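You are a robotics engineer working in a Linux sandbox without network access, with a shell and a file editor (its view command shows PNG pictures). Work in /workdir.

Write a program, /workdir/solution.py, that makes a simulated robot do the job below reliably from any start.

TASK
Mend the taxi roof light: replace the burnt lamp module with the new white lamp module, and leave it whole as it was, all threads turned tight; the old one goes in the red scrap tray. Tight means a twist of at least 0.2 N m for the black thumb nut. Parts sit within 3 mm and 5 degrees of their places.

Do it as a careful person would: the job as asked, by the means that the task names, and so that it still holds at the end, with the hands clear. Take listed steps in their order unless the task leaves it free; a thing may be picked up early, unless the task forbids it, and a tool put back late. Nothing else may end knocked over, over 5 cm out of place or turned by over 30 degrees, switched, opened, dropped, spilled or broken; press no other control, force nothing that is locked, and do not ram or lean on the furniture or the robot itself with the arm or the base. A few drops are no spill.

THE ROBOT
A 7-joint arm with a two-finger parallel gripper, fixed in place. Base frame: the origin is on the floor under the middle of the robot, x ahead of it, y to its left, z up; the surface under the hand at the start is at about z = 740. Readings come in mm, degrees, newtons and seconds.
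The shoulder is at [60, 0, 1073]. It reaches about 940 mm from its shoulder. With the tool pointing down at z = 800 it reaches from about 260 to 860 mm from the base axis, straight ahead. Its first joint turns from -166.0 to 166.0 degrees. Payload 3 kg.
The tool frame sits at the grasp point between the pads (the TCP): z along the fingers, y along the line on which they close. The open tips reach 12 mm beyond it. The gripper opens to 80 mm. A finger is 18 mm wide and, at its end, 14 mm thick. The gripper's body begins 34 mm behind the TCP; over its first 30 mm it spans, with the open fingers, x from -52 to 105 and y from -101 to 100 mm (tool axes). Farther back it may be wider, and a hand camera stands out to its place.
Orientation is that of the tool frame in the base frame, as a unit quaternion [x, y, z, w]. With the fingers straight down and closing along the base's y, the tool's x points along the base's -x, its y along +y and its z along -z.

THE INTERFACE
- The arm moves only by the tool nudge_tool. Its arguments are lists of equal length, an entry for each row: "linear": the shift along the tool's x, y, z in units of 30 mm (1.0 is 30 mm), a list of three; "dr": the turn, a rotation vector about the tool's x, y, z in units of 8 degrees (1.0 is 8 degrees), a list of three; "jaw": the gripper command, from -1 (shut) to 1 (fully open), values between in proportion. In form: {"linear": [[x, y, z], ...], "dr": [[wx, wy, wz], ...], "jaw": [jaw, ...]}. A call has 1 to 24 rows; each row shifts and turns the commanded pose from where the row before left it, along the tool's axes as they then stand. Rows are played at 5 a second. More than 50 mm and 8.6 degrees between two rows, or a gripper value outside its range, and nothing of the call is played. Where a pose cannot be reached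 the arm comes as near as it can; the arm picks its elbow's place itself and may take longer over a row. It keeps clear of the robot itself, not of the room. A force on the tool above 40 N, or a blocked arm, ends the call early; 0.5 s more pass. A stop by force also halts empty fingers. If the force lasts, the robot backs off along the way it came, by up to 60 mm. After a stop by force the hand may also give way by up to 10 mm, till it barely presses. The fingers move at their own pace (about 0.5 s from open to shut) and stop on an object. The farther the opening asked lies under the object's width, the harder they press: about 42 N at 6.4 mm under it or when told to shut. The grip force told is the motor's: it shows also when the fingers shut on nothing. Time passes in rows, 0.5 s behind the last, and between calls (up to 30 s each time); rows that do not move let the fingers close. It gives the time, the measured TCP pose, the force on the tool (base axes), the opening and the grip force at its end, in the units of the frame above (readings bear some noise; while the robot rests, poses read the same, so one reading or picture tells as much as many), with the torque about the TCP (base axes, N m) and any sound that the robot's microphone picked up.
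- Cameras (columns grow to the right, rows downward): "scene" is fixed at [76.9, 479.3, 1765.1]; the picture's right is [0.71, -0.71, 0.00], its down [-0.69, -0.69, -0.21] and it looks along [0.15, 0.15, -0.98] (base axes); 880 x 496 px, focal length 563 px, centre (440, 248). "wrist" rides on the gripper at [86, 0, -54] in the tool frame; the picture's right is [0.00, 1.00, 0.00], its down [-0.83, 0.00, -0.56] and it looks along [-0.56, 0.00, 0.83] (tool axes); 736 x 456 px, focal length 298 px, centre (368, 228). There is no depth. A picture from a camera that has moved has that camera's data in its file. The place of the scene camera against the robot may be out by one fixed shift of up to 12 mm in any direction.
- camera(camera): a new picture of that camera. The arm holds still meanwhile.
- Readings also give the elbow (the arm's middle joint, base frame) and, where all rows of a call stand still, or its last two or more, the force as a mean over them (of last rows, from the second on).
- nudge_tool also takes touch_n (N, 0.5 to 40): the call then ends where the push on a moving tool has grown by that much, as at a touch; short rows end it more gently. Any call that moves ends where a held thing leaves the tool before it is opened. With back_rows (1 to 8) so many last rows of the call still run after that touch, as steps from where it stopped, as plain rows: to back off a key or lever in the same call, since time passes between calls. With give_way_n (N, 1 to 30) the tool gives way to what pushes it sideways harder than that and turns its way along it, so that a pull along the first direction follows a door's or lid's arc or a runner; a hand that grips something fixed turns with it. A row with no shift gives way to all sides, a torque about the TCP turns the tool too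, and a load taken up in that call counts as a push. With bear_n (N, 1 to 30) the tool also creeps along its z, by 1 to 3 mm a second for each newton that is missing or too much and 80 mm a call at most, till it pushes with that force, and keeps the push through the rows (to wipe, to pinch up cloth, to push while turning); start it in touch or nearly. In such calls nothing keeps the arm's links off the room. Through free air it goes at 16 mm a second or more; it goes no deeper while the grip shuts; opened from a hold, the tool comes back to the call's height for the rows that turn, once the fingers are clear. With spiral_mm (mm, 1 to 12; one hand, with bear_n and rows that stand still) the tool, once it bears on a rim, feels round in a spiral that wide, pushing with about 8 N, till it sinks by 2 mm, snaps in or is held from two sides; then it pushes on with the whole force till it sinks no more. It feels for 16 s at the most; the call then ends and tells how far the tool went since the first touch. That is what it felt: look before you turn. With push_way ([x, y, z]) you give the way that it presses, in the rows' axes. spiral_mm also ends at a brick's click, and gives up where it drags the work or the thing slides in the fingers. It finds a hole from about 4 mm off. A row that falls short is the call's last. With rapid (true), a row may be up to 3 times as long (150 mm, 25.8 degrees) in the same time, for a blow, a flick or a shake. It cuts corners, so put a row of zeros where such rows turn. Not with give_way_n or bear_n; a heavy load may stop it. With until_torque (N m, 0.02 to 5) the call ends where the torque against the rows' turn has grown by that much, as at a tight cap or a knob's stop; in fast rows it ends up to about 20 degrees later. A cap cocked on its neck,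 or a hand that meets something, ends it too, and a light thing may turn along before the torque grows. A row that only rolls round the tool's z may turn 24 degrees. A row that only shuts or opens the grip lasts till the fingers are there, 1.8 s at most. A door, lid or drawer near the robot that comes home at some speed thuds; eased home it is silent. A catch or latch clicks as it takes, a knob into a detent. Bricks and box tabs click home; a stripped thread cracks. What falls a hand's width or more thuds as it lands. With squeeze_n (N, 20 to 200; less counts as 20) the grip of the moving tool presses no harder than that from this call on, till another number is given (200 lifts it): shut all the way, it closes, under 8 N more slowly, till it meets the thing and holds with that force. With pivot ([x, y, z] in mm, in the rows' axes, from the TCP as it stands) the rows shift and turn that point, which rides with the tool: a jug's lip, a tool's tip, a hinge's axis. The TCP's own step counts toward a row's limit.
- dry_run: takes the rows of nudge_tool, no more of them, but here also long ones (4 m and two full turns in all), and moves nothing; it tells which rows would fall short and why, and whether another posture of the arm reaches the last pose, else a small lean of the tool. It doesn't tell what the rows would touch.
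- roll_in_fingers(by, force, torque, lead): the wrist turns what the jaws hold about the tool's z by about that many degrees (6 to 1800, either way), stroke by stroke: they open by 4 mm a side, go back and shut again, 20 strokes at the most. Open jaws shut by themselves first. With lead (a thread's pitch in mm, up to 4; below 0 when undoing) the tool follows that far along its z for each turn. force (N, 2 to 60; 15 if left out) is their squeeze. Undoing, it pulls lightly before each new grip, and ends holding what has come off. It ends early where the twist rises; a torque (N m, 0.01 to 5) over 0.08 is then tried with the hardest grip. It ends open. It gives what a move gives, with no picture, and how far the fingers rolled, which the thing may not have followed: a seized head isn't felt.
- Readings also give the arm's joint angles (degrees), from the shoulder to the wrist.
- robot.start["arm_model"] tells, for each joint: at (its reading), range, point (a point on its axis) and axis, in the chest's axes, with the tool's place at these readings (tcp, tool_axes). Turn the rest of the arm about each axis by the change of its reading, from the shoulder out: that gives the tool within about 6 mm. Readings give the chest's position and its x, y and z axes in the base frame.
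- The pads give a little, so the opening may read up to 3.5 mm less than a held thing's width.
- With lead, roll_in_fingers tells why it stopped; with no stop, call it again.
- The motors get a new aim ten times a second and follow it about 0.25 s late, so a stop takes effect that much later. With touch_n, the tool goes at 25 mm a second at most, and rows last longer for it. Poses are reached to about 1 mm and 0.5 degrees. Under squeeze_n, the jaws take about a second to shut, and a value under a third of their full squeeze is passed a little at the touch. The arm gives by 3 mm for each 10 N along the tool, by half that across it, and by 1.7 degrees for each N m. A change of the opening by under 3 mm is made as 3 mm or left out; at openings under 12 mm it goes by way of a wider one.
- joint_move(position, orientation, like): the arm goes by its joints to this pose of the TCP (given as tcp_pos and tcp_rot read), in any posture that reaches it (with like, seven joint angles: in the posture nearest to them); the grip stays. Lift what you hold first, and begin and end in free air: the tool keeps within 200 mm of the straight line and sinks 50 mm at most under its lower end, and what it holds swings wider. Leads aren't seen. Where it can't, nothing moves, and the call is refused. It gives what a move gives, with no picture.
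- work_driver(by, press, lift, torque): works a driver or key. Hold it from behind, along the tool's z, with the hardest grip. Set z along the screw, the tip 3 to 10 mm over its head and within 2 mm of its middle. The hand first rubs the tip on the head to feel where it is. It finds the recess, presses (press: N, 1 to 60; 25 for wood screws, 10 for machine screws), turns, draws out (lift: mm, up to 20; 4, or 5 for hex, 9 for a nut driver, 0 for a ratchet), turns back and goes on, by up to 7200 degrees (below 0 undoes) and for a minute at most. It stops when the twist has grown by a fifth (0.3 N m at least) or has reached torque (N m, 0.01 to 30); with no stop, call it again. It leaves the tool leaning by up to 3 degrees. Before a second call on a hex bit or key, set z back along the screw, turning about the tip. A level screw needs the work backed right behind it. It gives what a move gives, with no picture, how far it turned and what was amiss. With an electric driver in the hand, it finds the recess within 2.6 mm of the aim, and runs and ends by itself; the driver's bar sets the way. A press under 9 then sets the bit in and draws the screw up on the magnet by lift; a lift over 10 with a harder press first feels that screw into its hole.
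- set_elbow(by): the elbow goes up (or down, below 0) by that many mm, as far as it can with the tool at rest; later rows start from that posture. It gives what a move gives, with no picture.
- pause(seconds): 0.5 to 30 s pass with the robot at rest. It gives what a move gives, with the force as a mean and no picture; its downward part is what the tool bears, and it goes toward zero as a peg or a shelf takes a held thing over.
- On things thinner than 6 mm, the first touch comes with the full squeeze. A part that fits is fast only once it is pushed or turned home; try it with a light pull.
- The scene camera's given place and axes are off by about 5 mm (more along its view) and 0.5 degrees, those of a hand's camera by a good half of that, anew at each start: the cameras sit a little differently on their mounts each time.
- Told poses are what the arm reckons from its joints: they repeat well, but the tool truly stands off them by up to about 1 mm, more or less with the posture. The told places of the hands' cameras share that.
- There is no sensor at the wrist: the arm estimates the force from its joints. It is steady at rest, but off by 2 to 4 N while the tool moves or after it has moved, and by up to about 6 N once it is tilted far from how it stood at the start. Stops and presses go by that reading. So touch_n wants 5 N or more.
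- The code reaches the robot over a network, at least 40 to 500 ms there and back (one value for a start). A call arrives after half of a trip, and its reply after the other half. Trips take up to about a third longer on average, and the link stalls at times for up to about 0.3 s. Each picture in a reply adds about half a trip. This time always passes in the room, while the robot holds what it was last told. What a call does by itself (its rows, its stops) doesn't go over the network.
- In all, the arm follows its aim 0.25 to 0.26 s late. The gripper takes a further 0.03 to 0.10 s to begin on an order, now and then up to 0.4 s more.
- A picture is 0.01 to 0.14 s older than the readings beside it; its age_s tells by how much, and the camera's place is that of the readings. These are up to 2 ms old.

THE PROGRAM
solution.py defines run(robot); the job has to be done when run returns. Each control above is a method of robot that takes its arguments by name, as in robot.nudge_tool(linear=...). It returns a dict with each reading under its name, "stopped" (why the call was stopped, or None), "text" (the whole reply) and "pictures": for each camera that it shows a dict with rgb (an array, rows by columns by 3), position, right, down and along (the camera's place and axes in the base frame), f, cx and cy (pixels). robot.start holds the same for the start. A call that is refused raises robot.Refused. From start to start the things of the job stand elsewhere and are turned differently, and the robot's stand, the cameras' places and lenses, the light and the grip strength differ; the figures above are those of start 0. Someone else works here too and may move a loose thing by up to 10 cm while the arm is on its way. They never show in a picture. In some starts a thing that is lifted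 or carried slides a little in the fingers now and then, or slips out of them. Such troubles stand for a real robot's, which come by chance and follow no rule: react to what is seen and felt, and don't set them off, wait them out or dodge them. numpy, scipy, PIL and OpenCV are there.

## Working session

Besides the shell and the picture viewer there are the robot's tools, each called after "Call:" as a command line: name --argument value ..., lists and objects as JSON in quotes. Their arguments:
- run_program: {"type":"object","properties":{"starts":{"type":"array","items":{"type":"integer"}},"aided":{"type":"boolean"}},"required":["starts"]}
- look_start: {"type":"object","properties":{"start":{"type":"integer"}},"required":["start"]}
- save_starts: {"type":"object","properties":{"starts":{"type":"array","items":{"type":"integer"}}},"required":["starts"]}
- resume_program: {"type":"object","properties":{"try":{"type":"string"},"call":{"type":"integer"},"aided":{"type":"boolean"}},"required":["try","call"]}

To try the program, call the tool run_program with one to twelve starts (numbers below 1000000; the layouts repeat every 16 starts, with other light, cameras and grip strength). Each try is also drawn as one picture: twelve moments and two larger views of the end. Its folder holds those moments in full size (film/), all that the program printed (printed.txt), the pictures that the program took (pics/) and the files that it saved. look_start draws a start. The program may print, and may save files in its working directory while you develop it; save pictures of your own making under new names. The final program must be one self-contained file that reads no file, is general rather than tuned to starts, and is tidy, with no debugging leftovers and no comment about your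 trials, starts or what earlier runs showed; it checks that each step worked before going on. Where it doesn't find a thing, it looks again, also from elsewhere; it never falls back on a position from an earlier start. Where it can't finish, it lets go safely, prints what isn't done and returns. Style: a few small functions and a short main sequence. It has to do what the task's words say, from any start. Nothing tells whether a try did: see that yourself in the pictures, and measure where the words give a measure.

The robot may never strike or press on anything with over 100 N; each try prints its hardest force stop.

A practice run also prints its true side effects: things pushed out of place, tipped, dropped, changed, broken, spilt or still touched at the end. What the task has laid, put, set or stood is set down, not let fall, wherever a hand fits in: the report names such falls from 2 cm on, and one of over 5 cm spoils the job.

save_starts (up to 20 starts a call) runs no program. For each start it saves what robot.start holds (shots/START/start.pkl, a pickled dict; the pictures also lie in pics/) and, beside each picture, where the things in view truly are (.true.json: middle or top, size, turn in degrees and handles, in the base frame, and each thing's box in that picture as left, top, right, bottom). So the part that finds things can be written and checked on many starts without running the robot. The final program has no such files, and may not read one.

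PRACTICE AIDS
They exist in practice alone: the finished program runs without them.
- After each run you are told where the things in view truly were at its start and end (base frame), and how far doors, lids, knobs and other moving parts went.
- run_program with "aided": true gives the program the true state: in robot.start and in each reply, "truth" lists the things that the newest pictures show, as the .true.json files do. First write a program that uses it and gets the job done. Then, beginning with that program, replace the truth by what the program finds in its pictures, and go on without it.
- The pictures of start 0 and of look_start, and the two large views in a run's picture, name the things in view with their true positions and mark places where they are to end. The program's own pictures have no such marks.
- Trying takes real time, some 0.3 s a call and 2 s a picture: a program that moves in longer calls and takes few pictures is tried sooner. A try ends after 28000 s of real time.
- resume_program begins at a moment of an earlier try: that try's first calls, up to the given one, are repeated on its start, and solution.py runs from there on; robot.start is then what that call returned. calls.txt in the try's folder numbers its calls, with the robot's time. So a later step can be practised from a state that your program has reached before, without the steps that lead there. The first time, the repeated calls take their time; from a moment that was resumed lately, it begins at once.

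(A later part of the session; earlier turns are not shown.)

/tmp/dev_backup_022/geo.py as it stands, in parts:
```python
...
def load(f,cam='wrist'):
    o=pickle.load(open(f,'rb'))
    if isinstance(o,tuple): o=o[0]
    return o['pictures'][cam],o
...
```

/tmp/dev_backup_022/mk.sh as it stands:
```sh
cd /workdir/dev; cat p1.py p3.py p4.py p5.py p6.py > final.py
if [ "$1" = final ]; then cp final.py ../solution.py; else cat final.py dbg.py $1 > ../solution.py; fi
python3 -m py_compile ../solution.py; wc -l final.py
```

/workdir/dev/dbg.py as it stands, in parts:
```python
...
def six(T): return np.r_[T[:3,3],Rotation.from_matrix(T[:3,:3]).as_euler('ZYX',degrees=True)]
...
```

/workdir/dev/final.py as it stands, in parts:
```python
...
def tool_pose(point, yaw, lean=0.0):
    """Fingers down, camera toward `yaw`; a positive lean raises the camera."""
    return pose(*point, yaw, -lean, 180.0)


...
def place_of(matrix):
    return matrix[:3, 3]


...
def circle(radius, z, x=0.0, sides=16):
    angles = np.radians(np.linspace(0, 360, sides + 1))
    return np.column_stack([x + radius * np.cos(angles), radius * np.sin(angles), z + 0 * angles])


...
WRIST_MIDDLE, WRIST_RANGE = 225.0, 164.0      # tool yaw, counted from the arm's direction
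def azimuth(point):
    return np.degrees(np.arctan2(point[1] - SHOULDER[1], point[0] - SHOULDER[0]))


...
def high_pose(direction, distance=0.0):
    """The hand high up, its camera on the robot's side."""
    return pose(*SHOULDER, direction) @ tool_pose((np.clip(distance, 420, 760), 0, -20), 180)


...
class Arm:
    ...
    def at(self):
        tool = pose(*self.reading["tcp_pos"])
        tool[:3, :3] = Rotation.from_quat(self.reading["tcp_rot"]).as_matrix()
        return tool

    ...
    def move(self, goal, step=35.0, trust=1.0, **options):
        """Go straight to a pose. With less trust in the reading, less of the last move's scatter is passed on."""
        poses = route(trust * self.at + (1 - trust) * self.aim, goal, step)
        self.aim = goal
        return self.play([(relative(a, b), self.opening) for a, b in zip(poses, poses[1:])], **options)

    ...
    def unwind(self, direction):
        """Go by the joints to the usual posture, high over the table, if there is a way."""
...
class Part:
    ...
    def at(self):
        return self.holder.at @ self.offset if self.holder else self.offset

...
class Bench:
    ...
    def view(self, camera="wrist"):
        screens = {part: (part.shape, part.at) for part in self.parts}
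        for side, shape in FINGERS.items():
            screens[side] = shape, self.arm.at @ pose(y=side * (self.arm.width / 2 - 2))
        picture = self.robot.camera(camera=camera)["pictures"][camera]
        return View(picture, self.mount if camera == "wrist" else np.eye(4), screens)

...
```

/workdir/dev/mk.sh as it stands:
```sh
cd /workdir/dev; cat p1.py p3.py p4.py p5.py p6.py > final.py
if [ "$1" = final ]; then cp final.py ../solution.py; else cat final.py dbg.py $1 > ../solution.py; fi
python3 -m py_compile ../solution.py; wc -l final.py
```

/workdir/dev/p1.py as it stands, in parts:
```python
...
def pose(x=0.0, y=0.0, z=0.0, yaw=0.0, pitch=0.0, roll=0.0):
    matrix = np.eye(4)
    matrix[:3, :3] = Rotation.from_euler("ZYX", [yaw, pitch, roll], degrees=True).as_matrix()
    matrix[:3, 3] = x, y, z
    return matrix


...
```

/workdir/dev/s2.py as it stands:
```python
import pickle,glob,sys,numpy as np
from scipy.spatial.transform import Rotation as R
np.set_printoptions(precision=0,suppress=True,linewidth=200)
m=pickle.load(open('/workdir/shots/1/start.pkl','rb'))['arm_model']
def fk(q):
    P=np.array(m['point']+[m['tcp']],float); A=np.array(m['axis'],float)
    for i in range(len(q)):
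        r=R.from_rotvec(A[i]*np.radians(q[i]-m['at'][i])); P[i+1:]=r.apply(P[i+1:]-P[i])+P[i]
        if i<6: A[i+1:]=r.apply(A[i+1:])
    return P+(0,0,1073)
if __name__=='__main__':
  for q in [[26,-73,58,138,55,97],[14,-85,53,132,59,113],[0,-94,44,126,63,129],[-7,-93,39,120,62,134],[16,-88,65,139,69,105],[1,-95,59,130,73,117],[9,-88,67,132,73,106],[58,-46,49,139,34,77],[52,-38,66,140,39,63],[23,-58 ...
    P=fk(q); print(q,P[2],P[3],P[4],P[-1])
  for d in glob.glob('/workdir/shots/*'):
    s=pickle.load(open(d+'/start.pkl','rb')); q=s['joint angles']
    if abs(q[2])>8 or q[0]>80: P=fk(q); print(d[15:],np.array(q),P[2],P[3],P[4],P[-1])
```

```bash
cd /workdir; python3 -c "
import pickle
m=pickle.load(open('shots/1/start.pkl','rb'))['arm_model']
for k,v in m.items(): print(k,v)
"; cat dev/p6.py
```

```text
at [54.48, -4.98, 0.58, 121.5, 0.04, 63.51, 55.0]
range [[-164.0, 164.0], [-99.0, 99.0], [-164.0, 164.0], [6.0, 174.0], [-164.0, 164.0], [-33.0, 179.0], [-209.0, 119.0]]
point [[60.0, 0.0, 0.0], [60.0, 0.0, 0.0], [44.1, -22.3, 314.8], [91.1, 45.1, 322.0], [309.1, 356.9, 224.3], [309.1, 356.9, 224.3], [359.5, 428.9, 117.2]]
axis [[0.0, 0.0, 1.0], [-0.8139, 0.581, 0.0], [-0.0504, -0.0706, 0.9962], [-0.8197, 0.5727, -0.0009], [0.5128, 0.7332, -0.4466], [-0.8196, 0.573, -0.0002], [-0.0002, -0.0007, -1.0]]
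slides [False, False, False, False, False, False, False]
tcp [359.5, 428.8, 17.2]
tool_axes [[-1.0, -0.0006, 0.0002], [-0.0006, 1.0, -0.0007], [-0.0002, -0.0007, -1.0]]


# ---------------------------------------------------------------- handling parts

# The tool's pose, the same in the held part's frame, and the least tilt with which the part can then be set down.
Grip = namedtuple("Grip", "tool hold width oddness tilted", defaults=[0, pose()])


def far_grips(part):
    """Grips on a module with more reach: by its sides or ends, leaning, off its middle or askew."""
    for lean, turn, off, skew in itertools.product((0, 10, -10, 18, -18, 24, -24, 32, 40), range(0, 360, 90), (0, 1), (0, -18, 18)):
        width, spare = (45.5, 8) if turn % 180 else (part.width, 16)
        pinch = pose(yaw=turn) @ pose(-np.sign(lean) * off * spare, 0, 12)
        hand = tool_pose((0, 0, 0), 0, lean) @ pose(z=-7)
        yield Grip(part.at @ pinch @ pose(yaw=skew) @ hand, pinch @ hand, width, 1 + abs(lean) / 5 + 8 * off + abs(skew))


def grips(bench, part, any_way=True, apart_from=()):
    """The easiest grips on a part where it lies."""
    holds = [pose(yaw=turn) @ part.grip for turn in range(0, 360, part.grip_period)]
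    options = [Grip(part.at @ hold, hold, part.width) for hold in holds]
    if any_way and part.shape is MODULE:
        options += far_grips(part)

    def strains(grip):
        yield grip.oddness + abs(wrist_turn(grip.tool)) / 1000
        yield from bench.strains(grip.tool, grip.width + 16, [part, *apart_from], spare_reach=20)

    return easiest(options, strains, slack=4)


def lose(bench, part):
    """Note that a part has to be looked for and put on a free place before the job goes on."""
    part.put(on_table(part.at))
    if part not in bench.astray:
        bench.astray.append(part)
        part.tried = []


def locate(bench, part):
    """Measure a loose part from where it is to be gripped. One that is not found upright may have been knocked over."""
    try:
        measure(bench, part, yaw_of(grips(bench, part)[0].tool))
    except Trouble:
        lose(bench, part)
        raise


def approach(bench, part, tool, opening):
    """Bring the open fingers down around a part, after a last look that it is still there."""
    arm = bench.arm
    arm.jaws(opening)
    bench.travel(tool @ pose(z=-38))
    confirm(bench, part.holder or part, bench.view())
    if not arm.move(tool, 5, touch_n=14):
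        raise Trouble("the fingers met something on their way down")
    arm.settle(tool)


def shut(bench, part, width, squeeze=200):
    arm = bench.arm
    arm.jaws(0, squeeze)
    if arm.reading["stopped"] or abs(arm.width - width) > 3:
        raise Trouble(f"the jaws did not get hold of the {part.name}")


def lift(bench, part, by=25.0):
    """Raise a part that the jaws have just shut on. If it starts to slide out, put it straight back."""
    arm = bench.arm
    part.put(part.at, arm)
    lifted = arm.rise(by, 6)
    if arm.holding and (not lifted or arm.width < arm.gripped - SLIDE):
        arm.rise(-by, 3, touch_n=12)
        arm.jaws(min(arm.gripped + 14, 80))
        raise Trouble(f"the {part.name} could not be lifted")
    bench.check_grip()


def pick(bench, part, any_way=False):
    """Take a part from the table, after a fresh look at it."""
    locate(bench, part)
    grip = grips(bench, part, any_way)[0]
    if part is not bench.hood and HOOD.distance(bench.hood.at, hand_points(grip.tool, grip.width)) < 2:
        lose(bench, part)
        raise Trouble(f"the {part.name} lies too near the hood")
    approach(bench, part, grip.tool, grip.width + 20)
    shut(bench, part, grip.width)
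    part.put(aligned(grip.tool @ np.linalg.inv(grip.hold), yaw_of(grip.tool), part.grip_period))
    lift(bench, part)


def check_hold(bench, part, view):
    """Measure how the part sits in the fingers now. False if that cannot be seen."""
    bench.check_grip()
    freedom = (0 if part is bench.hood else 3, 1, 3, 15 if part.shape is NUT else 0.3, 5, 0)
    slides = [pose(x, 0, z, 0, pitch) for pitch in (0, -10, 10) for x, z in ((0, -3), (0, -7), (0, 4), (-4, 0), (4, 0))]
    at, share = best_fit(part, [view], freedom, slides)
    if share > 0.65:
        part.put(at, bench.arm)
    return share > 0.65


def tool_for(part, target):
    """The pose of the tool that brings a held part to the target."""
    return target @ np.linalg.inv(part.offset)


def lower(bench, part, target, entry=0.0):
    """Lower a held part to its target, lined up from `entry` above it on. Returns how far above it stopped."""
    arm, tool = bench.arm, tool_for(part, target)
    stages = (9, 1), (6, 1), (4, 0.5), (2.5, 0.35)
    if all(arm.move(shifted(tool, z=entry + height), 5, trust, touch_n=14) for height, trust in stages):
        arm.move(shifted(tool, z=-2), 1.2, 0.25, touch_n=12)
    bench.check_grip()
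    return arm.at[2, 3] - tool[2, 3]


def line_up(bench, part):
    """Hold a part over its seat and measure both in one picture, as far as they show."""
    bench.travel(shifted(tool_for(part, bench.seat(part)), z=46 if part.shape is NUT else 30))
    view = bench.view()
    if part.shape is NUT:
        confirm(bench, bench.base, view)
    if part.shape is MODULE:
        bench.base.put(confirm(bench, bench.base, view))
    if not check_hold(bench, part, view):
        raise Trouble(f"the {part.name} sits badly in the fingers")
    if part.shape is NUT:
        part.put(part.at @ pose(yaw=yaw_of(bench.arm.at) - yaw_of(part.at)), bench.arm)


def insert(bench, part, entry, play, raised=0.0):
    """Lower a held part into its seat. Where it meets the rim, look again and try a little aside."""
    for asides in ([(0, 0, 0)], [(0, 0, 0), *circle(play, 0, sides=4)[1:]], circle(2 * play, 0, sides=8)[1:]):
        line_up(bench, part)
        if any(lower(bench, part, bench.seat(part) @ pose(x, y, raised), entry) < 3 for x, y, _ in asides):
            return
    raise Trouble(f"the {part.name} did not go into its place")


def drawn_back(tool, share=1.0):
    """Where a tool that leans sideways is clear of what it has let go, or that share of the way."""
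    return shifted(tool, *share * 85 * side_lean(tool) * tool[:2, 1])


def release(bench, part, at, holder=None):
    """Let go and rise. A part that stands on an edge is drawn over its tipping point while the grip loosens."""
    arm, wide = bench.arm, min(bench.arm.width + 14, 80)
    if abs(side_lean(arm.at)) > 0.4:
        step = relative(arm.at, drawn_back(arm.at, 1 / 24))
        arm.play([(step, opening) for opening in [0] * 3 + [arm.width + 3.5] * 7 + [wide] * 14])
    arm.jaws(wide)
    part.put(at, holder)
    arm.rise(40)


def free_spot(bench, part, keep_clear, rest=pose()):
    """The nearest bare place for a part that the hand can reach and that leaves the given room free."""
    grip = np.linalg.inv(part.offset) if part is bench.held else part.grip
    here, yaw = place_of(part.at), yaw_of(part.at)
    turns = {turn: pose(yaw=yaw + turn) for turn in range(-180, 180, 10 if part is bench.hood else 30)}
    places = CELLS[::3, ::3][bench.table.gaps[0][::3, ::3] > 35]
    places = places[np.linalg.norm((places - SHOULDER)[:, :2], axis=1) < (760 if tilt_of(rest) < 1 else 700)]
    options = sorted((distance + abs(turn), turn, index)
                     for index, distance in enumerate(np.linalg.norm(places - here, axis=1)) for turn in turns)
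    margin = 15 if part is bench.hood else 30
    bulk = np.unique(np.vstack([part.shape.cloud, apply(rest, part.shape.cloud)]), axis=0)

    def strains(option):
        effort, turn, index = option
        yield effort / 50
        at = turns[turn].copy()
        at[:3, 3] = places[index]
        points = apply(at, bulk)
        yield 5 * (margin - bench.table.support(points))
        yield from (5 * (15 - gap) for gap in room_left(part, at, keep_clear))
        yield 5 * (margin - bench.clearance(points, [part]))
        tool = at @ rest @ grip
        yield from bench.strains(tool, part.width + 30, [part])
        for later in (drawn_back(tool), aligned(at, azimuth(places[index]) + WRIST_MIDDLE, part.grip_period) @ part.grip):
            if max(apart(tool, later)) > 10:
                yield from bench.strains(later, part.width + 18, [part])

    _, turn, index = easiest(options, strains)[0]
    return shifted(turns[turn], *places[index])


def work_room(bench):
    """The room that the hand needs while the hood is off: for each errand, the ways of doing it."""
    errands = [[bench.base.at @ pose(x, 0, DECK) @ bench.new.grip] for x in SOCKETS]
    if bench.old.holder is not bench.tray:
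        errands.append([at @ bench.old.grip for at in tray_places(bench, [bench.hood])])
    if bench.old in bench.astray:
        errands.append([grip.tool for grip in fallen_grips(bench, bench.old, [bench.hood])])
    fetches = (fallen_grips if bench.new in bench.astray else grips)(bench, bench.new, apart_from=[bench.hood])
    errands.append([grip.tool for grip in fetches if fetches[0].oddness or not grip.oddness])
    return [[hand_points(tool, 60) for tool in ways] for ways in errands]


def room_left(part, at, errands):
    """For each errand, how far a part that lay there would be from the best way of doing it."""
    return (max(part.shape.distance(at, way) for way in ways) for ways in errands)


def set_down(bench, part, target, holder=None):
    short = lower(bench, part, target)
    release(bench, part, target, holder)
    if short > 6:
        lose(bench, part)
        raise Trouble(f"the {part.name} met something on its way down")


def park(bench, part, rest=pose()):
    """Set a held part down on the table, out of the way of the work; tilted as `rest` says."""
    level, keep_clear = tilt_of(rest) < 1, []
    if level and part in bench.light and bench.new.holder is None:
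        keep_clear = work_room(bench)
        if part is not bench.hood:
            keep_clear.append([apply(free_spot(bench, bench.hood, keep_clear), HOOD.cloud * (1.1, 1.5, 1))])
    target = free_spot(bench, part, keep_clear, rest) @ rest
    bench.travel(shifted(tool_for(part, target), z=20))
    if level:
        check_hold(bench, part, bench.view())
    set_down(bench, part, target)


# ---------------------------------------------------------------- the light as a whole

def working_place(bench):
    """The nearest place for the light where the hand can turn both nuts."""
    start = bench.base.at
    shifts = range(-180, 181, 15)
    options = sorted((np.linalg.norm([x, y, 4 * turn]), x, y, turn) for x in shifts for y in shifts for turn in range(-24, 25, 8))

    def strains(option):
        effort, x, y, turn = option
        yield effort / 30 + 10 * (effort > 0)
        tools = [start @ pose(x, y, 0, turn) @ bench.seats[nut] @ pose(yaw=roll) @ nut.grip
                 for nut in bench.nuts for roll in (-STROKE, STROKE)]
        yield from (30 - reach_left(tool) for tool in tools)
        for share, margin in ((1, 30), (0.66, 10), (0.33, 10)) if effort else ():
            points = apply(start @ pose(share * x, share * y, 0, share * turn), BASE.cloud)
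            yield 20 * (10 - bench.table.support(points))
            yield 200 * (1 - bench.clearance(points, bench.light) / margin)
        for tool in tools:
            yield from bench.strains(tool, 36, bench.light, spare_reach=35)

    _, x, y, turn = easiest(options, strains)[0]
    return start @ pose(x, y, 0, turn)


def slide_light(bench, goal):
    """Take the closed light by its hood and slide it over the table, bearing part of its weight."""
    arm, hood = bench.arm, bench.hood
    approach(bench, hood, hood.at @ hood.grip, 70)
    shut(bench, hood, hood.width)
    arm.rise(6, 2)
    grip = relative(bench.base.at, arm.at)
    arm.move(goal @ grip, 6)
    bench.base.put(on_table(arm.at @ np.linalg.inv(grip)))
    arm.rise(-6, 2)
    arm.jaws(70)
    arm.rise(40)


def move_light(bench, goal):
    for _ in range(3):
        measure(bench, bench.base)
        distance, angle = apart(bench.base.at, goal)
        if distance < 3 and angle < 2:
            return
        slide_light(bench, goal)
    raise Trouble("the light did not slide to its place")


def bring_light_near(bench):
    move_light(bench, working_place(bench))


def return_light(bench):
    move_light(bench, bench.home)


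# ---------------------------------------------------------------- the thumb nuts

STROKE = 21.0                    # the hand can roll this far either way beside the hood
THREAD = 6.0                     # the length of thread that holds, at 1 mm a turn
FIRM_TWIST = 0.35                # N m
STROKES_A_TURN = 10              # each stroke takes the ten-sided nut on by one side


def over_nut(bench, nut, roll=0.0):
    """The tool's pose for turning a nut, at one height that suits the whole thread and clears the hood."""
    return bench.seat(nut) @ pose(z=5, yaw=roll) @ nut.grip


def turns_undone(bench, nut):
    return relative(bench.seat(nut), nut.at)[2, 3]


def spin(bench, nut, turns):
    """Turn a free-running nut stroke by stroke: up by that many turns, or down if they are negative."""
    arm, rest, way = bench.arm, np.eye(4), np.sign(turns)
    forth, back = pose(yaw=-way * STROKE), pose(yaw=way * STROKE)
    stroke = [(rest, 19), (forth, 19), (forth, 19), (rest, 33), (back, 33), (back, 33)]
    for _ in range(round(abs(turns) * STROKES_A_TURN / 4)):
        if not (arm.move(over_nut(bench, nut, -way * STROKE)) and arm.play(stroke * 4)):
            raise Trouble("the hand was stopped while turning a nut")
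        raised = np.clip(turns_undone(bench, nut) + way * 4 / STROKES_A_TURN, 0, THREAD)
        nut.put(shifted(bench.seat(nut), z=raised), bench.base)


def measure_stud(bench, nut):
    """Measure the base, going most by the view from above this nut's stud, and how high the nut stands on it."""
    base = bench.base
    view = measure(bench, base)[bench.nuts.index(nut)]
    base.put(fit(base, base.at, [view], (0.5, 0.5, 0, 0, 0, 0), (3, 2))[0])
    if nut.holder is base:
        at, share = best_fit(nut, [view], (0, 0, 4, 15, 0, 0), [pose(z=z, yaw=18) for z in (0, -5, 5)])
        if share > 0.65:
            nut.put(at, base)
        elif turns_undone(bench, nut) > THREAD - 1:
            lose(bench, nut)
            raise Trouble("a nut has come off its stud")


def reach_for_nut(bench, nut):
    measure_stud(bench, nut)
    approach(bench, nut, over_nut(bench, nut), 36)


def comes_off(bench, nut):
    """Pull lightly at the nut. If the thread still holds it, let go again."""
< truncated lines 341-381 >
...) > 0.55


def tighten(bench, nut):
    firm = 0
    for _ in range(24):
        firm += firm_stroke(bench, nut)
        if firm == 2:
            return True
    return False


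def refit_nut(bench, nut):
    if nut.holder is not bench.base:
        measure_stud(bench, nut)
        pick(bench, nut)
        insert(bench, nut, entry=7, play=1.3, raised=THREAD)
        release(bench, nut, shifted(bench.seat(nut), z=THREAD), bench.base)
    reach_for_nut(bench, nut)
    spin(bench, nut, -max(turns_undone(bench, nut), 0))
    tight = tighten(bench, nut)
    bench.arm.rise(40)
    measure_stud(bench, nut)
    if turns_undone(bench, nut) > 1.5:
        remove_nut(bench, nut)
        raise Trouble("a nut did not run down its thread")
    if not tight:
        raise Trouble("a nut did not get tight")


# ---------------------------------------------------------------- the hood and the modules

def remove_hood(bench):
    hood = bench.hood
    if hood.holder is bench.base:
        review(bench)
        measure(bench, bench.base)
        approach(bench, hood, hood.at @ hood.grip, 64)
        shut(bench, hood, hood.width)
        lift(bench, hood)
        park(bench, hood)


def make_room(bench):
    """Park the hood anew if things have been moved so that it is in the way."""
    hood = bench.hood
    review(bench)
    if hood.holder is None and hood not in bench.astray:
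        locate(bench, hood)
        if min(room_left(hood, hood.at, work_room(bench))) < 3:
            pick(bench, hood)
            park(bench, hood)


def work_on_socket(bench, x, module):
    """From now on this is the socket to be filled; the given module was last in it."""
    bench.seats[bench.new] = pose(x, 0, DECK)
    bench.base.shape = base_shape(set(SOCKETS) - {x})
    module.put(bench.seat(bench.new), bench.base)


def find_burnt(bench):
    """The burnt module is the dark one of the three."""
    views = measure(bench, bench.base)
    brightness = []
    for x in SOCKETS:
        top = apply(bench.base.at, cloud((x - 20, -6, DECK + 15), (x + 20, 6, DECK + 15), 3))
        brightness.append(np.median(views[-1].sample(views[-1].image[..., 1], top)))
    darkest, second, _ = np.argsort(brightness)
    if brightness[darkest] > 0.7 * brightness[second]:
        raise Trouble("no module looks burnt")
    work_on_socket(bench, SOCKETS[darkest], bench.old)


def tray_places(bench, apart_from=()):
    options = [(np.hypot(x, y), bench.tray.at @ pose(x, y, 4, turn))
               for x in (0, -15, 15) for y in (0, -25, 25) for turn in range(0, 360, 90)]

    def strains(option):
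        tool = option[1] @ bench.old.grip
        yield option[0] / 5 + abs(wrist_turn(tool)) / 1000
        yield from bench.strains(tool, 32, [bench.tray, *apart_from], spare_reach=20)

    return [at for _, at in easiest(options, strains, slack=6)]


def lay_in_tray(bench, rest=pose()):
    old, target = bench.old, tray_places(bench)[0] @ rest
    bench.travel(shifted(tool_for(old, target), z=45))
    view = bench.view()
    confirm(bench, bench.tray, view)
    check_hold(bench, old, view)
    set_down(bench, old, target, bench.tray)


def scrap_burnt(bench):
    old = bench.old
    if old.holder is bench.tray:
        return
    make_room(bench)
    measure(bench, bench.tray, yaw_of(tray_places(bench)[0]))
    if old.holder is bench.base:
        measure(bench, bench.base)
        approach(bench, old, old.at @ old.grip, 32)
        shut(bench, old, old.width)
        lift(bench, old)
    else:
        pick(bench, old, any_way=True)
    lay_in_tray(bench)


def press_home(bench, part):
    """Push till the module clicks in."""
    arm = bench.arm
    arm.rise(-13, 1, touch_n=26)
    if not arm.sounds:
        raise Trouble(f"the {part.name} did not click in")


def fit_new(bench):
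    new = bench.new
    make_room(bench)
    locate(bench, new)
    if grips(bench, new)[0].oddness:
        pick(bench, new, any_way=True)
        park(bench, new)
    measure(bench, bench.base)
    pick(bench, new)
    bench.arm.sounds = ""
    insert(bench, new, entry=RIM, play=0.8)
    press_home(bench, new)
    release(bench, new, bench.seat(new), bench.base)


def check_modules(bench):
    """Make sure that a module sits square in each socket. One that does not is fitted again like the new one."""
    views = measure(bench, bench.base)
    for view in views:
        del view.screens[bench.base]
    for x in SOCKETS:
        seat = bench.base.at @ pose(x, 0, DECK)
        at, share = fit(bench.new, seat, views, (2, 2, 2, 3, 3, 10))
        if share < 0.6 or max(apart(seat, at)) > 7:
            work_on_socket(bench, x, bench.new)
            lose(bench, bench.new)
            raise Trouble("a module is out of its socket")


def refit_hood(bench):
    hood = bench.hood
    if bench.new.holder is not bench.base:
        fit_new(bench)
    check_modules(bench)
    pick(bench, hood)
    insert(bench, hood, entry=18, play=1.5)
    release(bench, hood, bench.seat(hood), bench.base)


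# ---------------------------------------------------------------- parts that have fallen

WAYS_TO_LIE = {HOOD: ((0, 17, 42, 75, 98, 122, 180), 4),       # rolls, and the step in yaw to try them at
               NUT: ((0, 46, 90, 180), 30),
               MODULE: ((0, 90, 180), 15)}


def likely_poses(bench, part, views):
    """Resting poses near the part's last place that lie on its colour and whose outlines lie near edges."""
    shape, steps = part.shape, np.arange(-240, 241, 4)
    places = place_of(on_table(part.at)) + list(itertools.product(steps, steps, (0, 16)))
    places = places[bench.table.gaps_at(places)[0] > 0]
    cores = places + 0.8 * shape.middle
    coloured = [view.sample(closed(view.colours[part.colour], 61 if shape is HOOD else 15), cores) for view in views]
    seen = [view.sees(cores, view.screens) for view in views]
    places = places[np.sum(seen * np.where(coloured, 1, -3), axis=0) > 0]
    nearness = [np.exp(-ndimage.distance_transform_edt(cv2.Canny(np.uint8(15 * np.sqrt(view.image)), 20, 40) == 0) / 4)
                for view in views]
    rolls, yaw_step = WAYS_TO_LIE[shape]
    for roll in rolls:
        rated = []
        for yaw in range(0, 360 if roll % 180 else part.period, yaw_step):
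            rest = shape.lying(pose(yaw=yaw, roll=roll))
            scores = np.zeros(len(places))
            for view, near in zip(views, nearness):
                outline = shape.points[shape.outline(shifted(rest, *place_of(part.at)), place_of(view.camera))]
                scores += view.sample(near, places[:, None] + apply(rest, outline[::len(outline) // 50 + 1])).mean(axis=1)
            rated += [(scores[k], shifted(rest, *places[k])) for k in np.argsort(-scores)[:4]]
        yield from (at for _, at in sorted(rated, key=lambda pair: -pair[0])[:16])


def in_tray(bench, part):
    return TRAY.distance(bench.tray.at, apply(part.at, [part.shape.middle])) <= 0


def lookalikes(shape, at):
    """Poses that are easily mistaken for this one."""
    middle, length = pose(*shape.middle), shape.corners[:, 0].max()
    changes = [pose(share * length) for share in (-0.24, -0.16, -0.08, 0, 0.08, 0.16, 0.24)]
    changes += [pose(roll=roll) for roll in (-90, -20, 20, 90, 180)]
    return [at @ middle @ change @ np.linalg.inv(middle) for change in changes]


def fit_fallen(part, guesses, views):
    """The best of the poses that the guesses lead to, with its merit."""
    def rated(guess):
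        at, share = fit(part, guess, views, (10, 10, 10, 20, 20, 20), (12, 8, 5, 3, 2))
        corners = apply(at, part.shape.corners)
        sunk = TABLE - corners[:, 2].min()
        unseen = np.mean([~view.sees(corners, view.screens) for view in views])
        return at, share - max(sunk - 2, 0) / 10 - max(unseen - 0.5, 0) - tilt_of(at) / 1500

    return max(map(rated, guesses), key=lambda result: result[1])


def find_fallen(bench, part):
    """Find how a fallen part lies, from three sides: first from high up, then from near. It may have pushed the base."""
    yaw = yaw_of(part.at)
    bench.arm.jaws(80)
    for height in (240, 200 if part is bench.hood else 125):
        over = place_of(on_table(part.at)) + (0, 0, height)
        views = [bench.view_from(tool_pose(over, azimuth(over) + WRIST_MIDDLE + turn) @ pose(height / 4 - 15))
                 for turn in (-110, 0, 110)]
        for view in views:
            del view.screens[part], view.screens[bench.tray]
        at, merit = fit_fallen(part, [part.at, *likely_poses(bench, part, views)], views)
        at, merit = fit_fallen(part, lookalikes(part.shape, at), views)
        if merit > 0.42:
            part.put(aligned(at, yaw, 180) if part is bench.hood else at)
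    if merit < (0.42 if part is bench.old and in_tray(bench, part) else 0.55):
        raise Trouble(f"the fallen {part.name} is nowhere to be seen")
    for view in views:
        view.screens[part] = part.shape, part.at
    pushes = [pose(x, y, 0, turn) for turn in (0, -12, 12) for x in (0, -30, 30) for y in (0, -20, 20, -40, 40)]
    at, share = best_fit(bench.base, views, LYING, pushes[1:], bench.riders(bench.base))
    if share > 0.7:
        bench.base.put(at)


def hood_grips(hood):
    """Grips on a hood however it lies: by its sides, where the jaws may turn it a little, or by its top and rim."""
    for side, turn in itertools.product((-1, 1), (0, 180)):
        hand, usual = tool_pose((0, 0, 0), turn), pose(yaw=turn) @ hood.grip
        for skew in (0, 10, 20):
            yield Grip(hood.at @ usual @ pose(roll=side * skew), usual, hood.width, skew)
        for hold, width, roll in ((pose(0, 23.7 * side, 35, roll=-90 * side), 69.5, 42), (pose(z=12, roll=180), 55.5, 140)):
            yield Grip(hood.at @ hold @ hand, hold @ hand, width, tilted=pose(roll=side * roll))


def small_grips(part):
    """Grips on a nut or module however it lies: by its sides or ends, leaning any way, or by its top and bottom."""
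    turns, offs, height = (range(0, 360, 18), [0], 11.5) if part.shape is NUT else (range(0, 360, 90), [0, -1, 1], 8)
    for turn, off, back in itertools.product(turns, offs, (7, 10)):
        width, spare = (45.5, 7) if part.shape is MODULE and turn % 180 else (part.width, 17)
        pinch, oddness = pose(yaw=turn) @ pose(off * spare), back + 10 * abs(off)
        for lean in range(-180, 180, 4):
            hold, last = (pinch @ tool_pose((0, 0, height), 0, angle) @ pose(z=-back) for angle in (lean, np.clip(lean, -26, 44)))
            yield Grip(part.at @ hold, hold, width, oddness, last @ np.linalg.inv(hold))
        for flip in (0, 180):
            hold = pinch @ pose(z=8.3, roll=90) @ tool_pose((0, 0, back), flip)
            yield Grip(part.at @ hold, hold, 16, oddness, tool_pose((0, 0, 0), 0) @ np.linalg.inv(hold))


def opening_for(part, grip):
    return 80 if part.shape is HOOD else grip.width + 12


def fallen_grips(bench, part, apart_from=()):
    """The easiest grips on a fallen part; rather not like those that have left it lying as it does."""
    def strains(grip):
        yield np.inf if tilt_of(grip.tool) < 130 else grip.oddness + tilt_of(grip.tilted) * (part is not bench.old)
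        yield (180 - tilt_of(grip.tool)) / 15 + (180 - tilt_of(grip.hold)) / 20 + 20 * abs(side_lean(grip.tool))
        yield sum(30 * (grip.hold[:3, 1] @ line) ** 2 for tilt, line in part.tried if abs(tilt - tilt_of(part.at)) < 25)
        yield from bench.strains(grip.tool, opening_for(part, grip), [part, *apart_from], spare_reach=20)

    return easiest(hood_grips(part) if part is bench.hood else small_grips(part), strains, slack=2)


def take_fallen(bench, part):
    """Take a fallen part as it lies, gently at first. Returns how to set it down so that it rocks toward upright."""
    make_room(bench)
    grip = fallen_grips(bench, part)[0]
    part.tried.append((tilt_of(part.at), grip.hold[:3, 1]))
    approach(bench, part, grip.tool, opening_for(part, grip))
    for squeeze in (20, 200):
        shut(bench, part, grip.width, squeeze)
    part.put(grip.tool @ np.linalg.inv(grip.hold))
    lift(bench, part)
    return shifted(part.shape.resting(grip.tilted), z=1.5)


def hanging(part):
    """How a held part rests if it is set down with the fingers straight down."""
    return part.shape.lying(tool_pose((0, 0, 0), 0) @ part.offset)


def recover(bench, part):
    """Get a fallen part upright onto a free place, or the burnt module into the tray."""
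    for handled in range(6):
        find_fallen(bench, part)
        if part is bench.old and in_tray(bench, part):
            part.put(part.at, bench.tray)
        elif part is bench.old:
            measure(bench, bench.tray, yaw_of(tray_places(bench)[0]))
            take_fallen(bench, part)
            lay_in_tray(bench, hanging(part))
        elif not handled or max(apart(part.at, on_table(part.at))) > 6:
            park(bench, part, take_fallen(bench, part))
            continue
        bench.astray.remove(part)
        return
    raise Trouble(f"the {part.name} could not be stood up")


# ---------------------------------------------------------------- the job

def let_go(bench):
    """Set down what the hand holds, a fallen part the way it hangs, and draw the hand back."""
    arm, held = bench.arm, bench.held
    if held and arm.holding:
        arm.rise(25, 6)
        bench.check_grip()
        park(bench, held, hanging(held) if held in bench.astray else pose())
        return
    if held:
        lose(bench, held)
    arm.jaws(min(arm.width + 14, 80))
    arm.move(arm.at @ pose(z=-40), 10)


def give_up(bench):
    """Empty the hand: on a free place if that can be done, or else gently on what is below."""
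    if not attempt(bench, let_go):
        bench.arm.rise(TABLE - bench.arm.at[2, 3], 3, touch_n=10)
        bench.arm.jaws(80)
        bench.arm.rise(60)


def attempt(bench, step, *parts):
    """Do a step, beginning it again if something goes wrong. True if it got done."""
    for tried in range(8):
        try:
            if tried:
                let_go(bench)
            while tried and bench.astray:
                recover(bench, bench.astray[-1])
            step(bench, *parts)
            return True
        except (Trouble, bench.robot.Refused) as trouble:
            print(f"{step.__name__}: {trouble}")
    return False


def withdraw(bench):
    bench.overview(azimuth(place_of(bench.base.at)))


def run(robot):
    bench = Bench(robot)
    steps = [(survey,), (bring_light_near,), *((remove_nut, nut) for nut in bench.nuts), (remove_hood,),
             (find_burnt,), (scrap_burnt,), (fit_new,),
             (refit_hood,), *((refit_nut, nut) for nut in bench.nuts), (return_light,), (withdraw,)]
    for done, step in enumerate(steps):
        if not attempt(bench, *step):
            give_up(bench)
            print("Not done:", ", ".join(left[0].__name__.replace("_", " ") for left in steps[done:]))
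            return
    print("The light is mended.")
```

```bash
cd /workdir/dev; cat > x7.py <<'E'
def _run(robot):
    b=Bench(robot); a=b.arm; az=azimuth(place_of(a.at))
    J=lambda s:print(s,np.round(a.reading['joint angles']),six(a.at).round()[:4],np.round(a.reading['elbow']),[l for l in a.reading['text'].split('\n') if 'reach' in l])
    J('start')
    for w in (-60,0,60,110,140,160):
        a.move(tool_pose(place_of(a.at),az+WRIST_MIDDLE+w)); J(f'roll{w}')
        if w in (0,110):
            a.reading=robot.set_elbow(by=40); J('elbow')
    a.unwind(80); J('unw')
    for d in (az-10,az-20,az-35):
        a.move(tool_pose(place_of(high_pose(d)),d+WRIST_MIDDLE+160)); J('arc')
    a.move(high_pose(80)); J('high')
E
sh mk.sh x7.py
```

```text
1533 final.py
```

Call:
run_program --starts '[108,274]' --aided true

```text
start 108: the program ran to its end; ended at 19 s after 15 calls; force stops 0; side effects: none; picture: runs/038_start108/film.png
truly, at the start (base frame, mm): roof light base middle [223.0, 670.0, 756.0], turned -18.0 degrees; yellow taxi hood middle [223.0, 670.0, 789.0], turned -18.0 degrees; white lamp module middle [63.0, 840.0, 747.0], turned 148.0 degrees; black thumb nut middle [92.0, 712.0, 767.0], turned -18.0 degrees; black thumb nut middle [354.0, 627.0, 767.0], turned -18.0 degrees; red scrap tray top [410.0, 442.0, 744.0], turned -53.0 degrees
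truly, at the end (base frame, mm): roof light base middle [223.0, 670.0, 756.0], turned -18.0 degrees; yellow taxi hood middle [223.0, 670.0, 789.0], turned -18.0 degrees; white lamp module middle [63.0, 840.0, 747.0], turned 148.0 degrees; black thumb nut middle [92.0, 712.0, 767.0], turned -18.0 degrees; black thumb nut middle [354.0, 627.0, 767.0], turned -18.0 degrees; red scrap tray top [410.0, 442.0, 744.0], turned -53.0 degrees
start [ 56. -48.  50. 139.  36.  79.  87.] [-128.  351. 1109. -180.] [-104. -128. 1325.] []
roll-60 [ 60. -44.  48. 139.  32.  77. -14.] [-128.  351. 1109.  -77.] [ -84. -126. 1338.] []
roll0 [ 60. -45.  48. 139.  33.  77. -73.] [-128.  351. 1109.  -17.] [ -86. -127. 1336.] []
elbow [ 60. -45.  48. 139.  33.  77. -73.] [-129.  351. 1109.  -17.] [ -86. -127. 1336.] ['out of reach, approached as far as the arm can: row 1']
roll60 [  60.  -45.   48.  139.   33.   77. -134.] [-128.  351. 1108.   44.] [ -87. -127. 1336.] []
roll110 [  60.  -44.   48.  139.   32.   76. -183.] [-128.  351. 1109.   93.] [ -83. -127. 1338.] []
elbow [  60.  -44.   48.  139.   32.   76. -183.] [-128.  351. 1109.   93.] [ -83. -127. 1338.] ['out of reach, approached as far as the arm can: row 1']
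roll140 [  60.  -44.   48.  139.   32.   76. -206.] [-128.  351. 1108.  116.] [ -82. -126. 1338.] ["out of reach, approached as far as the arm can: row 4 (row 4: the arm would meet the robot's body; short by 0.0 mm and 7.0 degrees)"]
roll160 [  60.  -44.   48.  139.   32.   76. -206.] [-128.  351. 1109.  116.] [ -82. -126. 1338.] ["out of reach, approached as far as the arm can: row 1 (row 1: the arm would meet the robot's body; short by 0.0 mm and 7.0 degrees)"]
unw [  60.  -44.   48.  139.   32.   76. -206.] [-128.  351. 1109.  116.] [ -82. -126. 1338.] ["out of reach, approached as far as the arm can: row 1 (row 1: the arm would meet the robot's body; short by 0.0 mm and 7.0 degrees)"]
arc [  60.  -44.   48.  139.   32.   76. -206.] [-128.  351. 1108.  116.] [ -82. -126. 1338.] ["out of reach, approached as far as the arm can: row 1 (row 1: the arm would meet the robot's body; short by 31.0 mm and 6.0 degrees)"]
arc [  60.  -44.   48.  139.   32.   76. -206.] [-128.  351. 1108.  116.] [ -82. -126. 1338.] ["out of reach, approached as far as the arm can: row 1 (row 1: the arm would meet the robot's body; short by 31.0 mm and 1.0 degrees)"]
arc [  60.  -44.   48.  139.   32.   76. -206.] [-128.  351. 1108.  116.] [ -82. -126. 1338.] ["out of reach, approached as far as the arm can: row 1 (row 1: the arm would meet the robot's body; short by 32.0 mm and 1.0 degrees)"]
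high [  45.  -54.   53.  140.   41.   82. -184.] [ -85.  361. 1100.   81.] [-148. -115. 1297.] ["out of reach, approached as far as the arm can: row 5 (row 5: the arm would meet the robot's body; short by 4.0 mm and 3.0 degrees)"]

start 274: the program ran to its end; ended at 20 s after 15 calls; force stops 0; side effects: none; picture: runs/038_start274/film.png
truly, at the start (base frame, mm): roof light base middle [168.0, 688.0, 756.0], turned 9.0 degrees; yellow taxi hood middle [168.0, 688.0, 789.0], turned 9.0 degrees; white lamp module middle [79.0, 823.0, 747.0], turned 55.0 degrees; black thumb nut middle [32.0, 666.0, 767.0], turned 9.0 degrees; black thumb nut middle [304.0, 710.0, 767.0], turned 9.0 degrees; red scrap tray top [455.0, 541.0, 744.0], turned 170.0 degrees
truly, at the end (base frame, mm): roof light base middle [168.0, 688.0, 756.0], turned 9.0 degrees; yellow taxi hood middle [168.0, 688.0, 789.0], turned 9.0 degrees; white lamp module middle [79.0, 823.0, 747.0], turned 55.0 degrees; black thumb nut middle [32.0, 666.0, 767.0], turned 9.0 degrees; black thumb nut middle [304.0, 710.0, 767.0], turned 9.0 degrees; red scrap tray top [455.0, 541.0, 744.0], turned 170.0 degrees
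start [ 52. -38.  66. 140.  39.  63.  93.] [-177.  371. 1020.  180.] [-102.  -86. 1343.] []
roll-60 [ 52. -38.  66. 140.  39.  63. -15.] [-177.  370. 1020.  -72.] [-102.  -85. 1344.] []
roll0 [ 52. -38.  66. 140.  39.  63. -75.] [-177.  370. 1020.  -12.] [-104.  -87. 1342.] []
elbow [ 52. -38.  66. 140.  39.  63. -75.] [-177.  370. 1020.  -12.] [-104.  -87. 1342.] ['out of reach, approached as far as the arm can: row 1']
roll60 [  52.  -38.   66.  140.   39.   63. -135.] [-177.  371. 1020.   48.] [-105.  -87. 1341.] []
roll110 [  51.  -39.   67.  140.   40.   64. -186.] [-178.  370. 1020.   98.] [-108.  -88. 1339.] []
elbow [  51.  -39.   67.  140.   40.   64. -186.] [-177.  370. 1020.   98.] [-108.  -88. 1339.] ['out of reach, approached as far as the arm can: row 1']
roll140 [  52.  -38.   66.  140.   39.   63. -208.] [-177.  370. 1020.  121.] [-102.  -86. 1343.] ["out of reach, approached as far as the arm can: row 4 (row 4: the arm would meet the robot's body; short by 0.0 mm and 7.0 degrees)"]
roll160 [  52.  -38.   66.  140.   39.   63. -208.] [-177.  370. 1020.  121.] [-102.  -86. 1343.] ["out of reach, approached as far as the arm can: row 1 (row 1: the arm would meet the robot's body; short by 0.0 mm and 7.0 degrees)"]
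unw [  52.  -38.   66.  140.   39.   63. -208.] [-177.  370. 1020.  121.] [-102.  -86. 1343.] ["out of reach, approached as far as the arm can: row 1 (row 1: the arm would meet the robot's body; short by 0.0 mm and 7.0 degrees)"]
arc [  52.  -38.   66.  140.   39.   63. -208.] [-177.  370. 1020.  121.] [-102.  -86. 1343.] ["out of reach, approached as far as the arm can: row 1 (row 1: the arm would meet the robot's body; short by 28.0 mm and 6.0 degrees)"]
arc [  52.  -38.   66.  140.   39.   63. -208.] [-177.  370. 1020.  121.] [-102.  -86. 1343.] ["out of reach, approached as far as the arm can: row 1 (row 1: the arm would meet the robot's body; short by 31.0 mm and 1.0 degrees)"]
arc [  52.  -38.   66.  140.   39.   63. -208.] [-177.  370. 1020.  121.] [-102.  -86. 1343.] ["out of reach, approached as far as the arm can: row 1 (row 1: the arm would meet the robot's body; short by 33.0 mm and 1.0 degrees)"]
high [  34.  -62.   66.  143.   56.   81. -170.] [ -88.  383. 1029.   58.] [-201.  -84. 1250.] ["out of reach, approached as far as the arm can: row 9 (row 9: the arm would meet the robot's body; short by 11.0 mm and 8.0 degrees)"]
```

```bash
cd /workdir/dev; cat ../runs/037_start235/printed.txt ../runs/037_start252/printed.txt; cat > s3.py <<'E'
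from s2 import *
import cv2
sets={'108':[[56,-48,50,139,36,79],[60,-44,48,139,32,76],[45,-54,53,140,41,82],[26,-73,58,138,55,97],[14,-85,53,132,59,113],[0,-94,44,126,63,129],[-7,-93,39,120,62,134],[23,-58,70,118,53,91],[25,-56,81,129,58,76],[14,-57,88,117,59,78],[3,-64,90,103,65,84],[-5,-78,83,92,77,96],[-6,-83,79,94,82,101]],
'274':[[52,-38,66,140,39,63],[34,-62,66,143,56,81],[16,-88,65,139,69,105],[21,-50,87,118,52,75],[31,-48,82,129,52,70],[19,-49,91,117,53,72],[7,-51,99,104,53,75],[-4,-74,88,87,74,93],[-8,-86,75,86,88,105],[24,-99,65,124,83,115]]}
im=np.full((1400,1800,3),255,np.uint8)
for r,(k,Q) in enumerate(sets.items()):
  cam={'108':(63,491,1757),'274':(19,381,1783)}[k]
  for c,(i,j,oi,oj) in enumerate([(0,1,400,150),(1,2,200,-1000),(0,2,400,-1000)]):
    f=lambda p:(int(c*600+(p[i]+oi)*.8),int(r*700+690-(p[j]+oj)*.8))
    cv2.circle(im,f(cam),6,(0,0,0),-1)
    for n,q in enumerate(Q):
      P=fk(q); col=tuple(int(x) for x in np.random.RandomState(n).randint(0,220,3))
      for a,b in zip(P,P[1:]): cv2.line(im,f(a),f(b),col,1,16)
      cv2.putText(im,str(n),f(P[3]),0,.5,col)
cv2.imwrite('m.png',im)
E
python3 s3.py
```

```text
[  57.  263. 1680.]
there [123. -27.  -9. 143.  -4.  64. 118.] [-101.  367. 1089.  180.] [ 109.  -52. 1392.] True
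down [123. -27.  -9. 143.  -4.  64. 117.] [-101.  367. 1089.  180.] [ 110.  -52. 1392.] True
down [123. -27.  -9. 143.  -4.  64. 117.] [-101.  367. 1089.  180.] [ 110.  -52. 1392.] True
down [123. -27.  -9. 143.  -4.  64. 117.] [-101.  367. 1089.  180.] [ 110.  -52. 1392.] True
up [123. -27.  -9. 143.  -4.  64. 117.] [-101.  367. 1089.  180.] [ 110.  -52. 1392.] True
high [130. -28. -41. 143. -20.  60.  16.] [  82.  420. 1053.  -93.] [ 160.  -35. 1382.] False
[  96.  293. 1696.]
there [122. -23.  -7. 142.  -3.  61. 117.] [-115.  378. 1074. -180.] [  94.  -36. 1396.] True
down [122. -23.  -7. 142.  -3.  61. 117.] [-115.  378. 1074. -180.] [  94.  -36. 1396.] True
down [122. -23.  -7. 142.  -3.  61. 117.] [-115.  378. 1074. -180.] [  94.  -36. 1396.] True
down [122. -23.  -7. 142.  -3.  61. 117.] [-115.  378. 1074. -180.] [  94.  -36. 1396.] True
up [122. -23.  -7. 142.  -3.  61. 117.] [-115.  378. 1074. -180.] [  94.  -36. 1396.] True
high [127. -26. -38. 143. -18.  60.  14.] [  82.  420. 1053.  -93.] [ 150.  -35. 1385.] False
```

View /workdir/dev/m.png

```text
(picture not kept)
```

View /workdir/runs/038_start108/film.png

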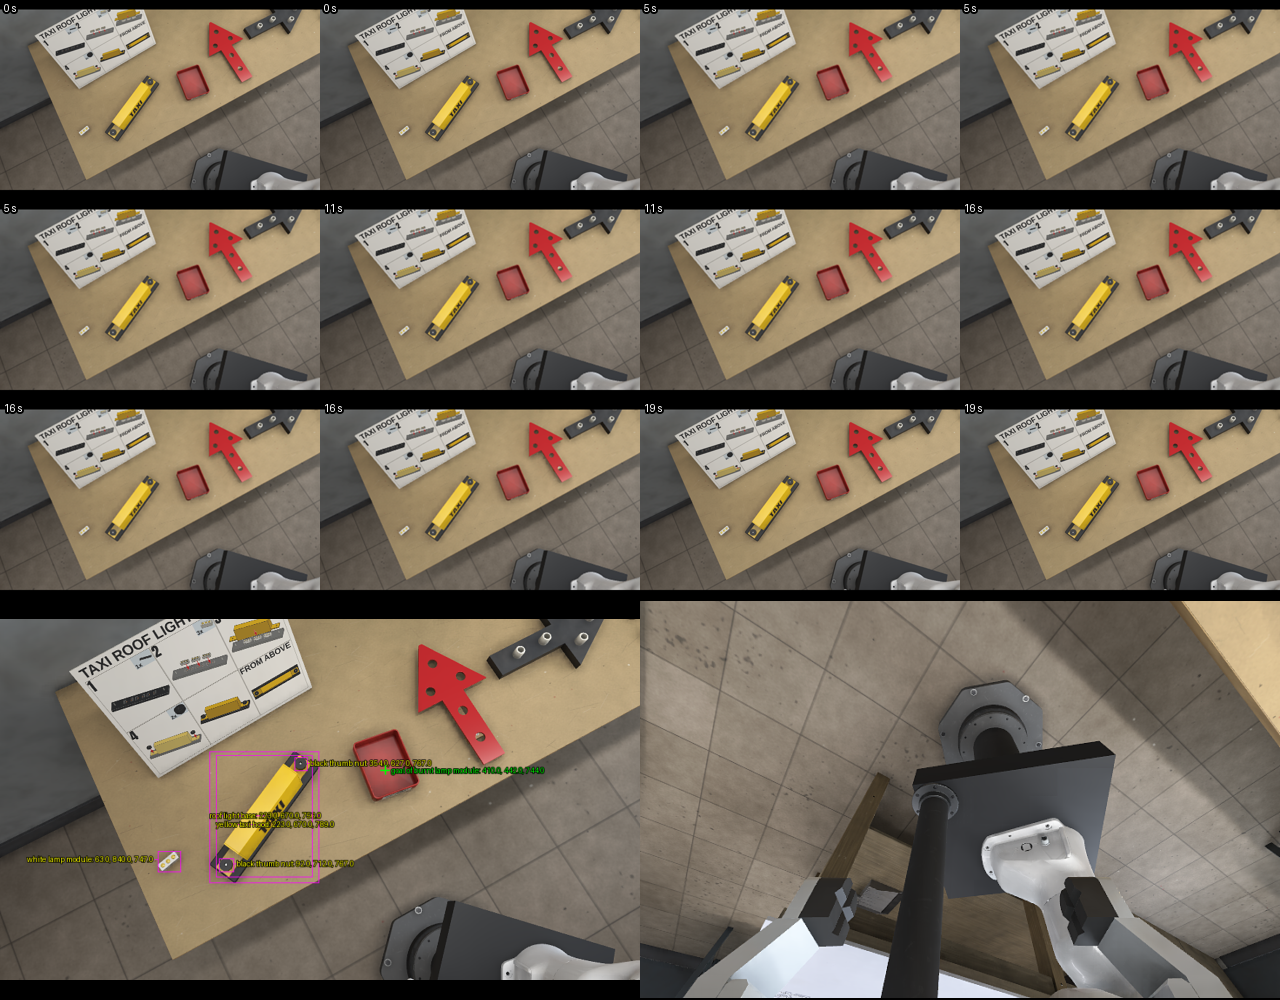

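```bash
cd /workdir/dev; grep -n "def tool_pose" -A4 p1.py; cat > x7.py <<'E'
def _run(robot):
    b=Bench(robot); a=b.arm; az=azimuth(place_of(a.at))
    J=lambda s:print(s,np.round(a.reading['joint angles']),six(a.at).round(),np.round(a.reading['elbow']),[l[40:] for l in a.reading['text'].split('\n') if 'reach' in l])
    J('start')
    if a.twist>40:
        a.move(tool_pose(place_of(a.at),90)); J('roll'); b.view()
        a.move(a.at@pose(pitch=-35)); J('tilt'); b.view()
        a.move(a.at@pose(pitch=-20)); J('tilt'); b.view()
    else:
        a.move(tool_pose((330,450,1200),20)); J('there'); b.view()
        a.move(a.at@pose(pitch=-35)); J('tilt'); b.view()
        a.move(a.at@pose(pitch=-25)); J('tilt'); b.view()
E
sh mk.sh x7.py
```

```text
38:def tool_pose(point, yaw, lean=0.0):
39-    """Fingers down, camera toward `yaw`; a positive lean raises the camera."""
40-    return pose(*point, yaw, -lean, 180.0)
41-
42-
1533 final.py
```

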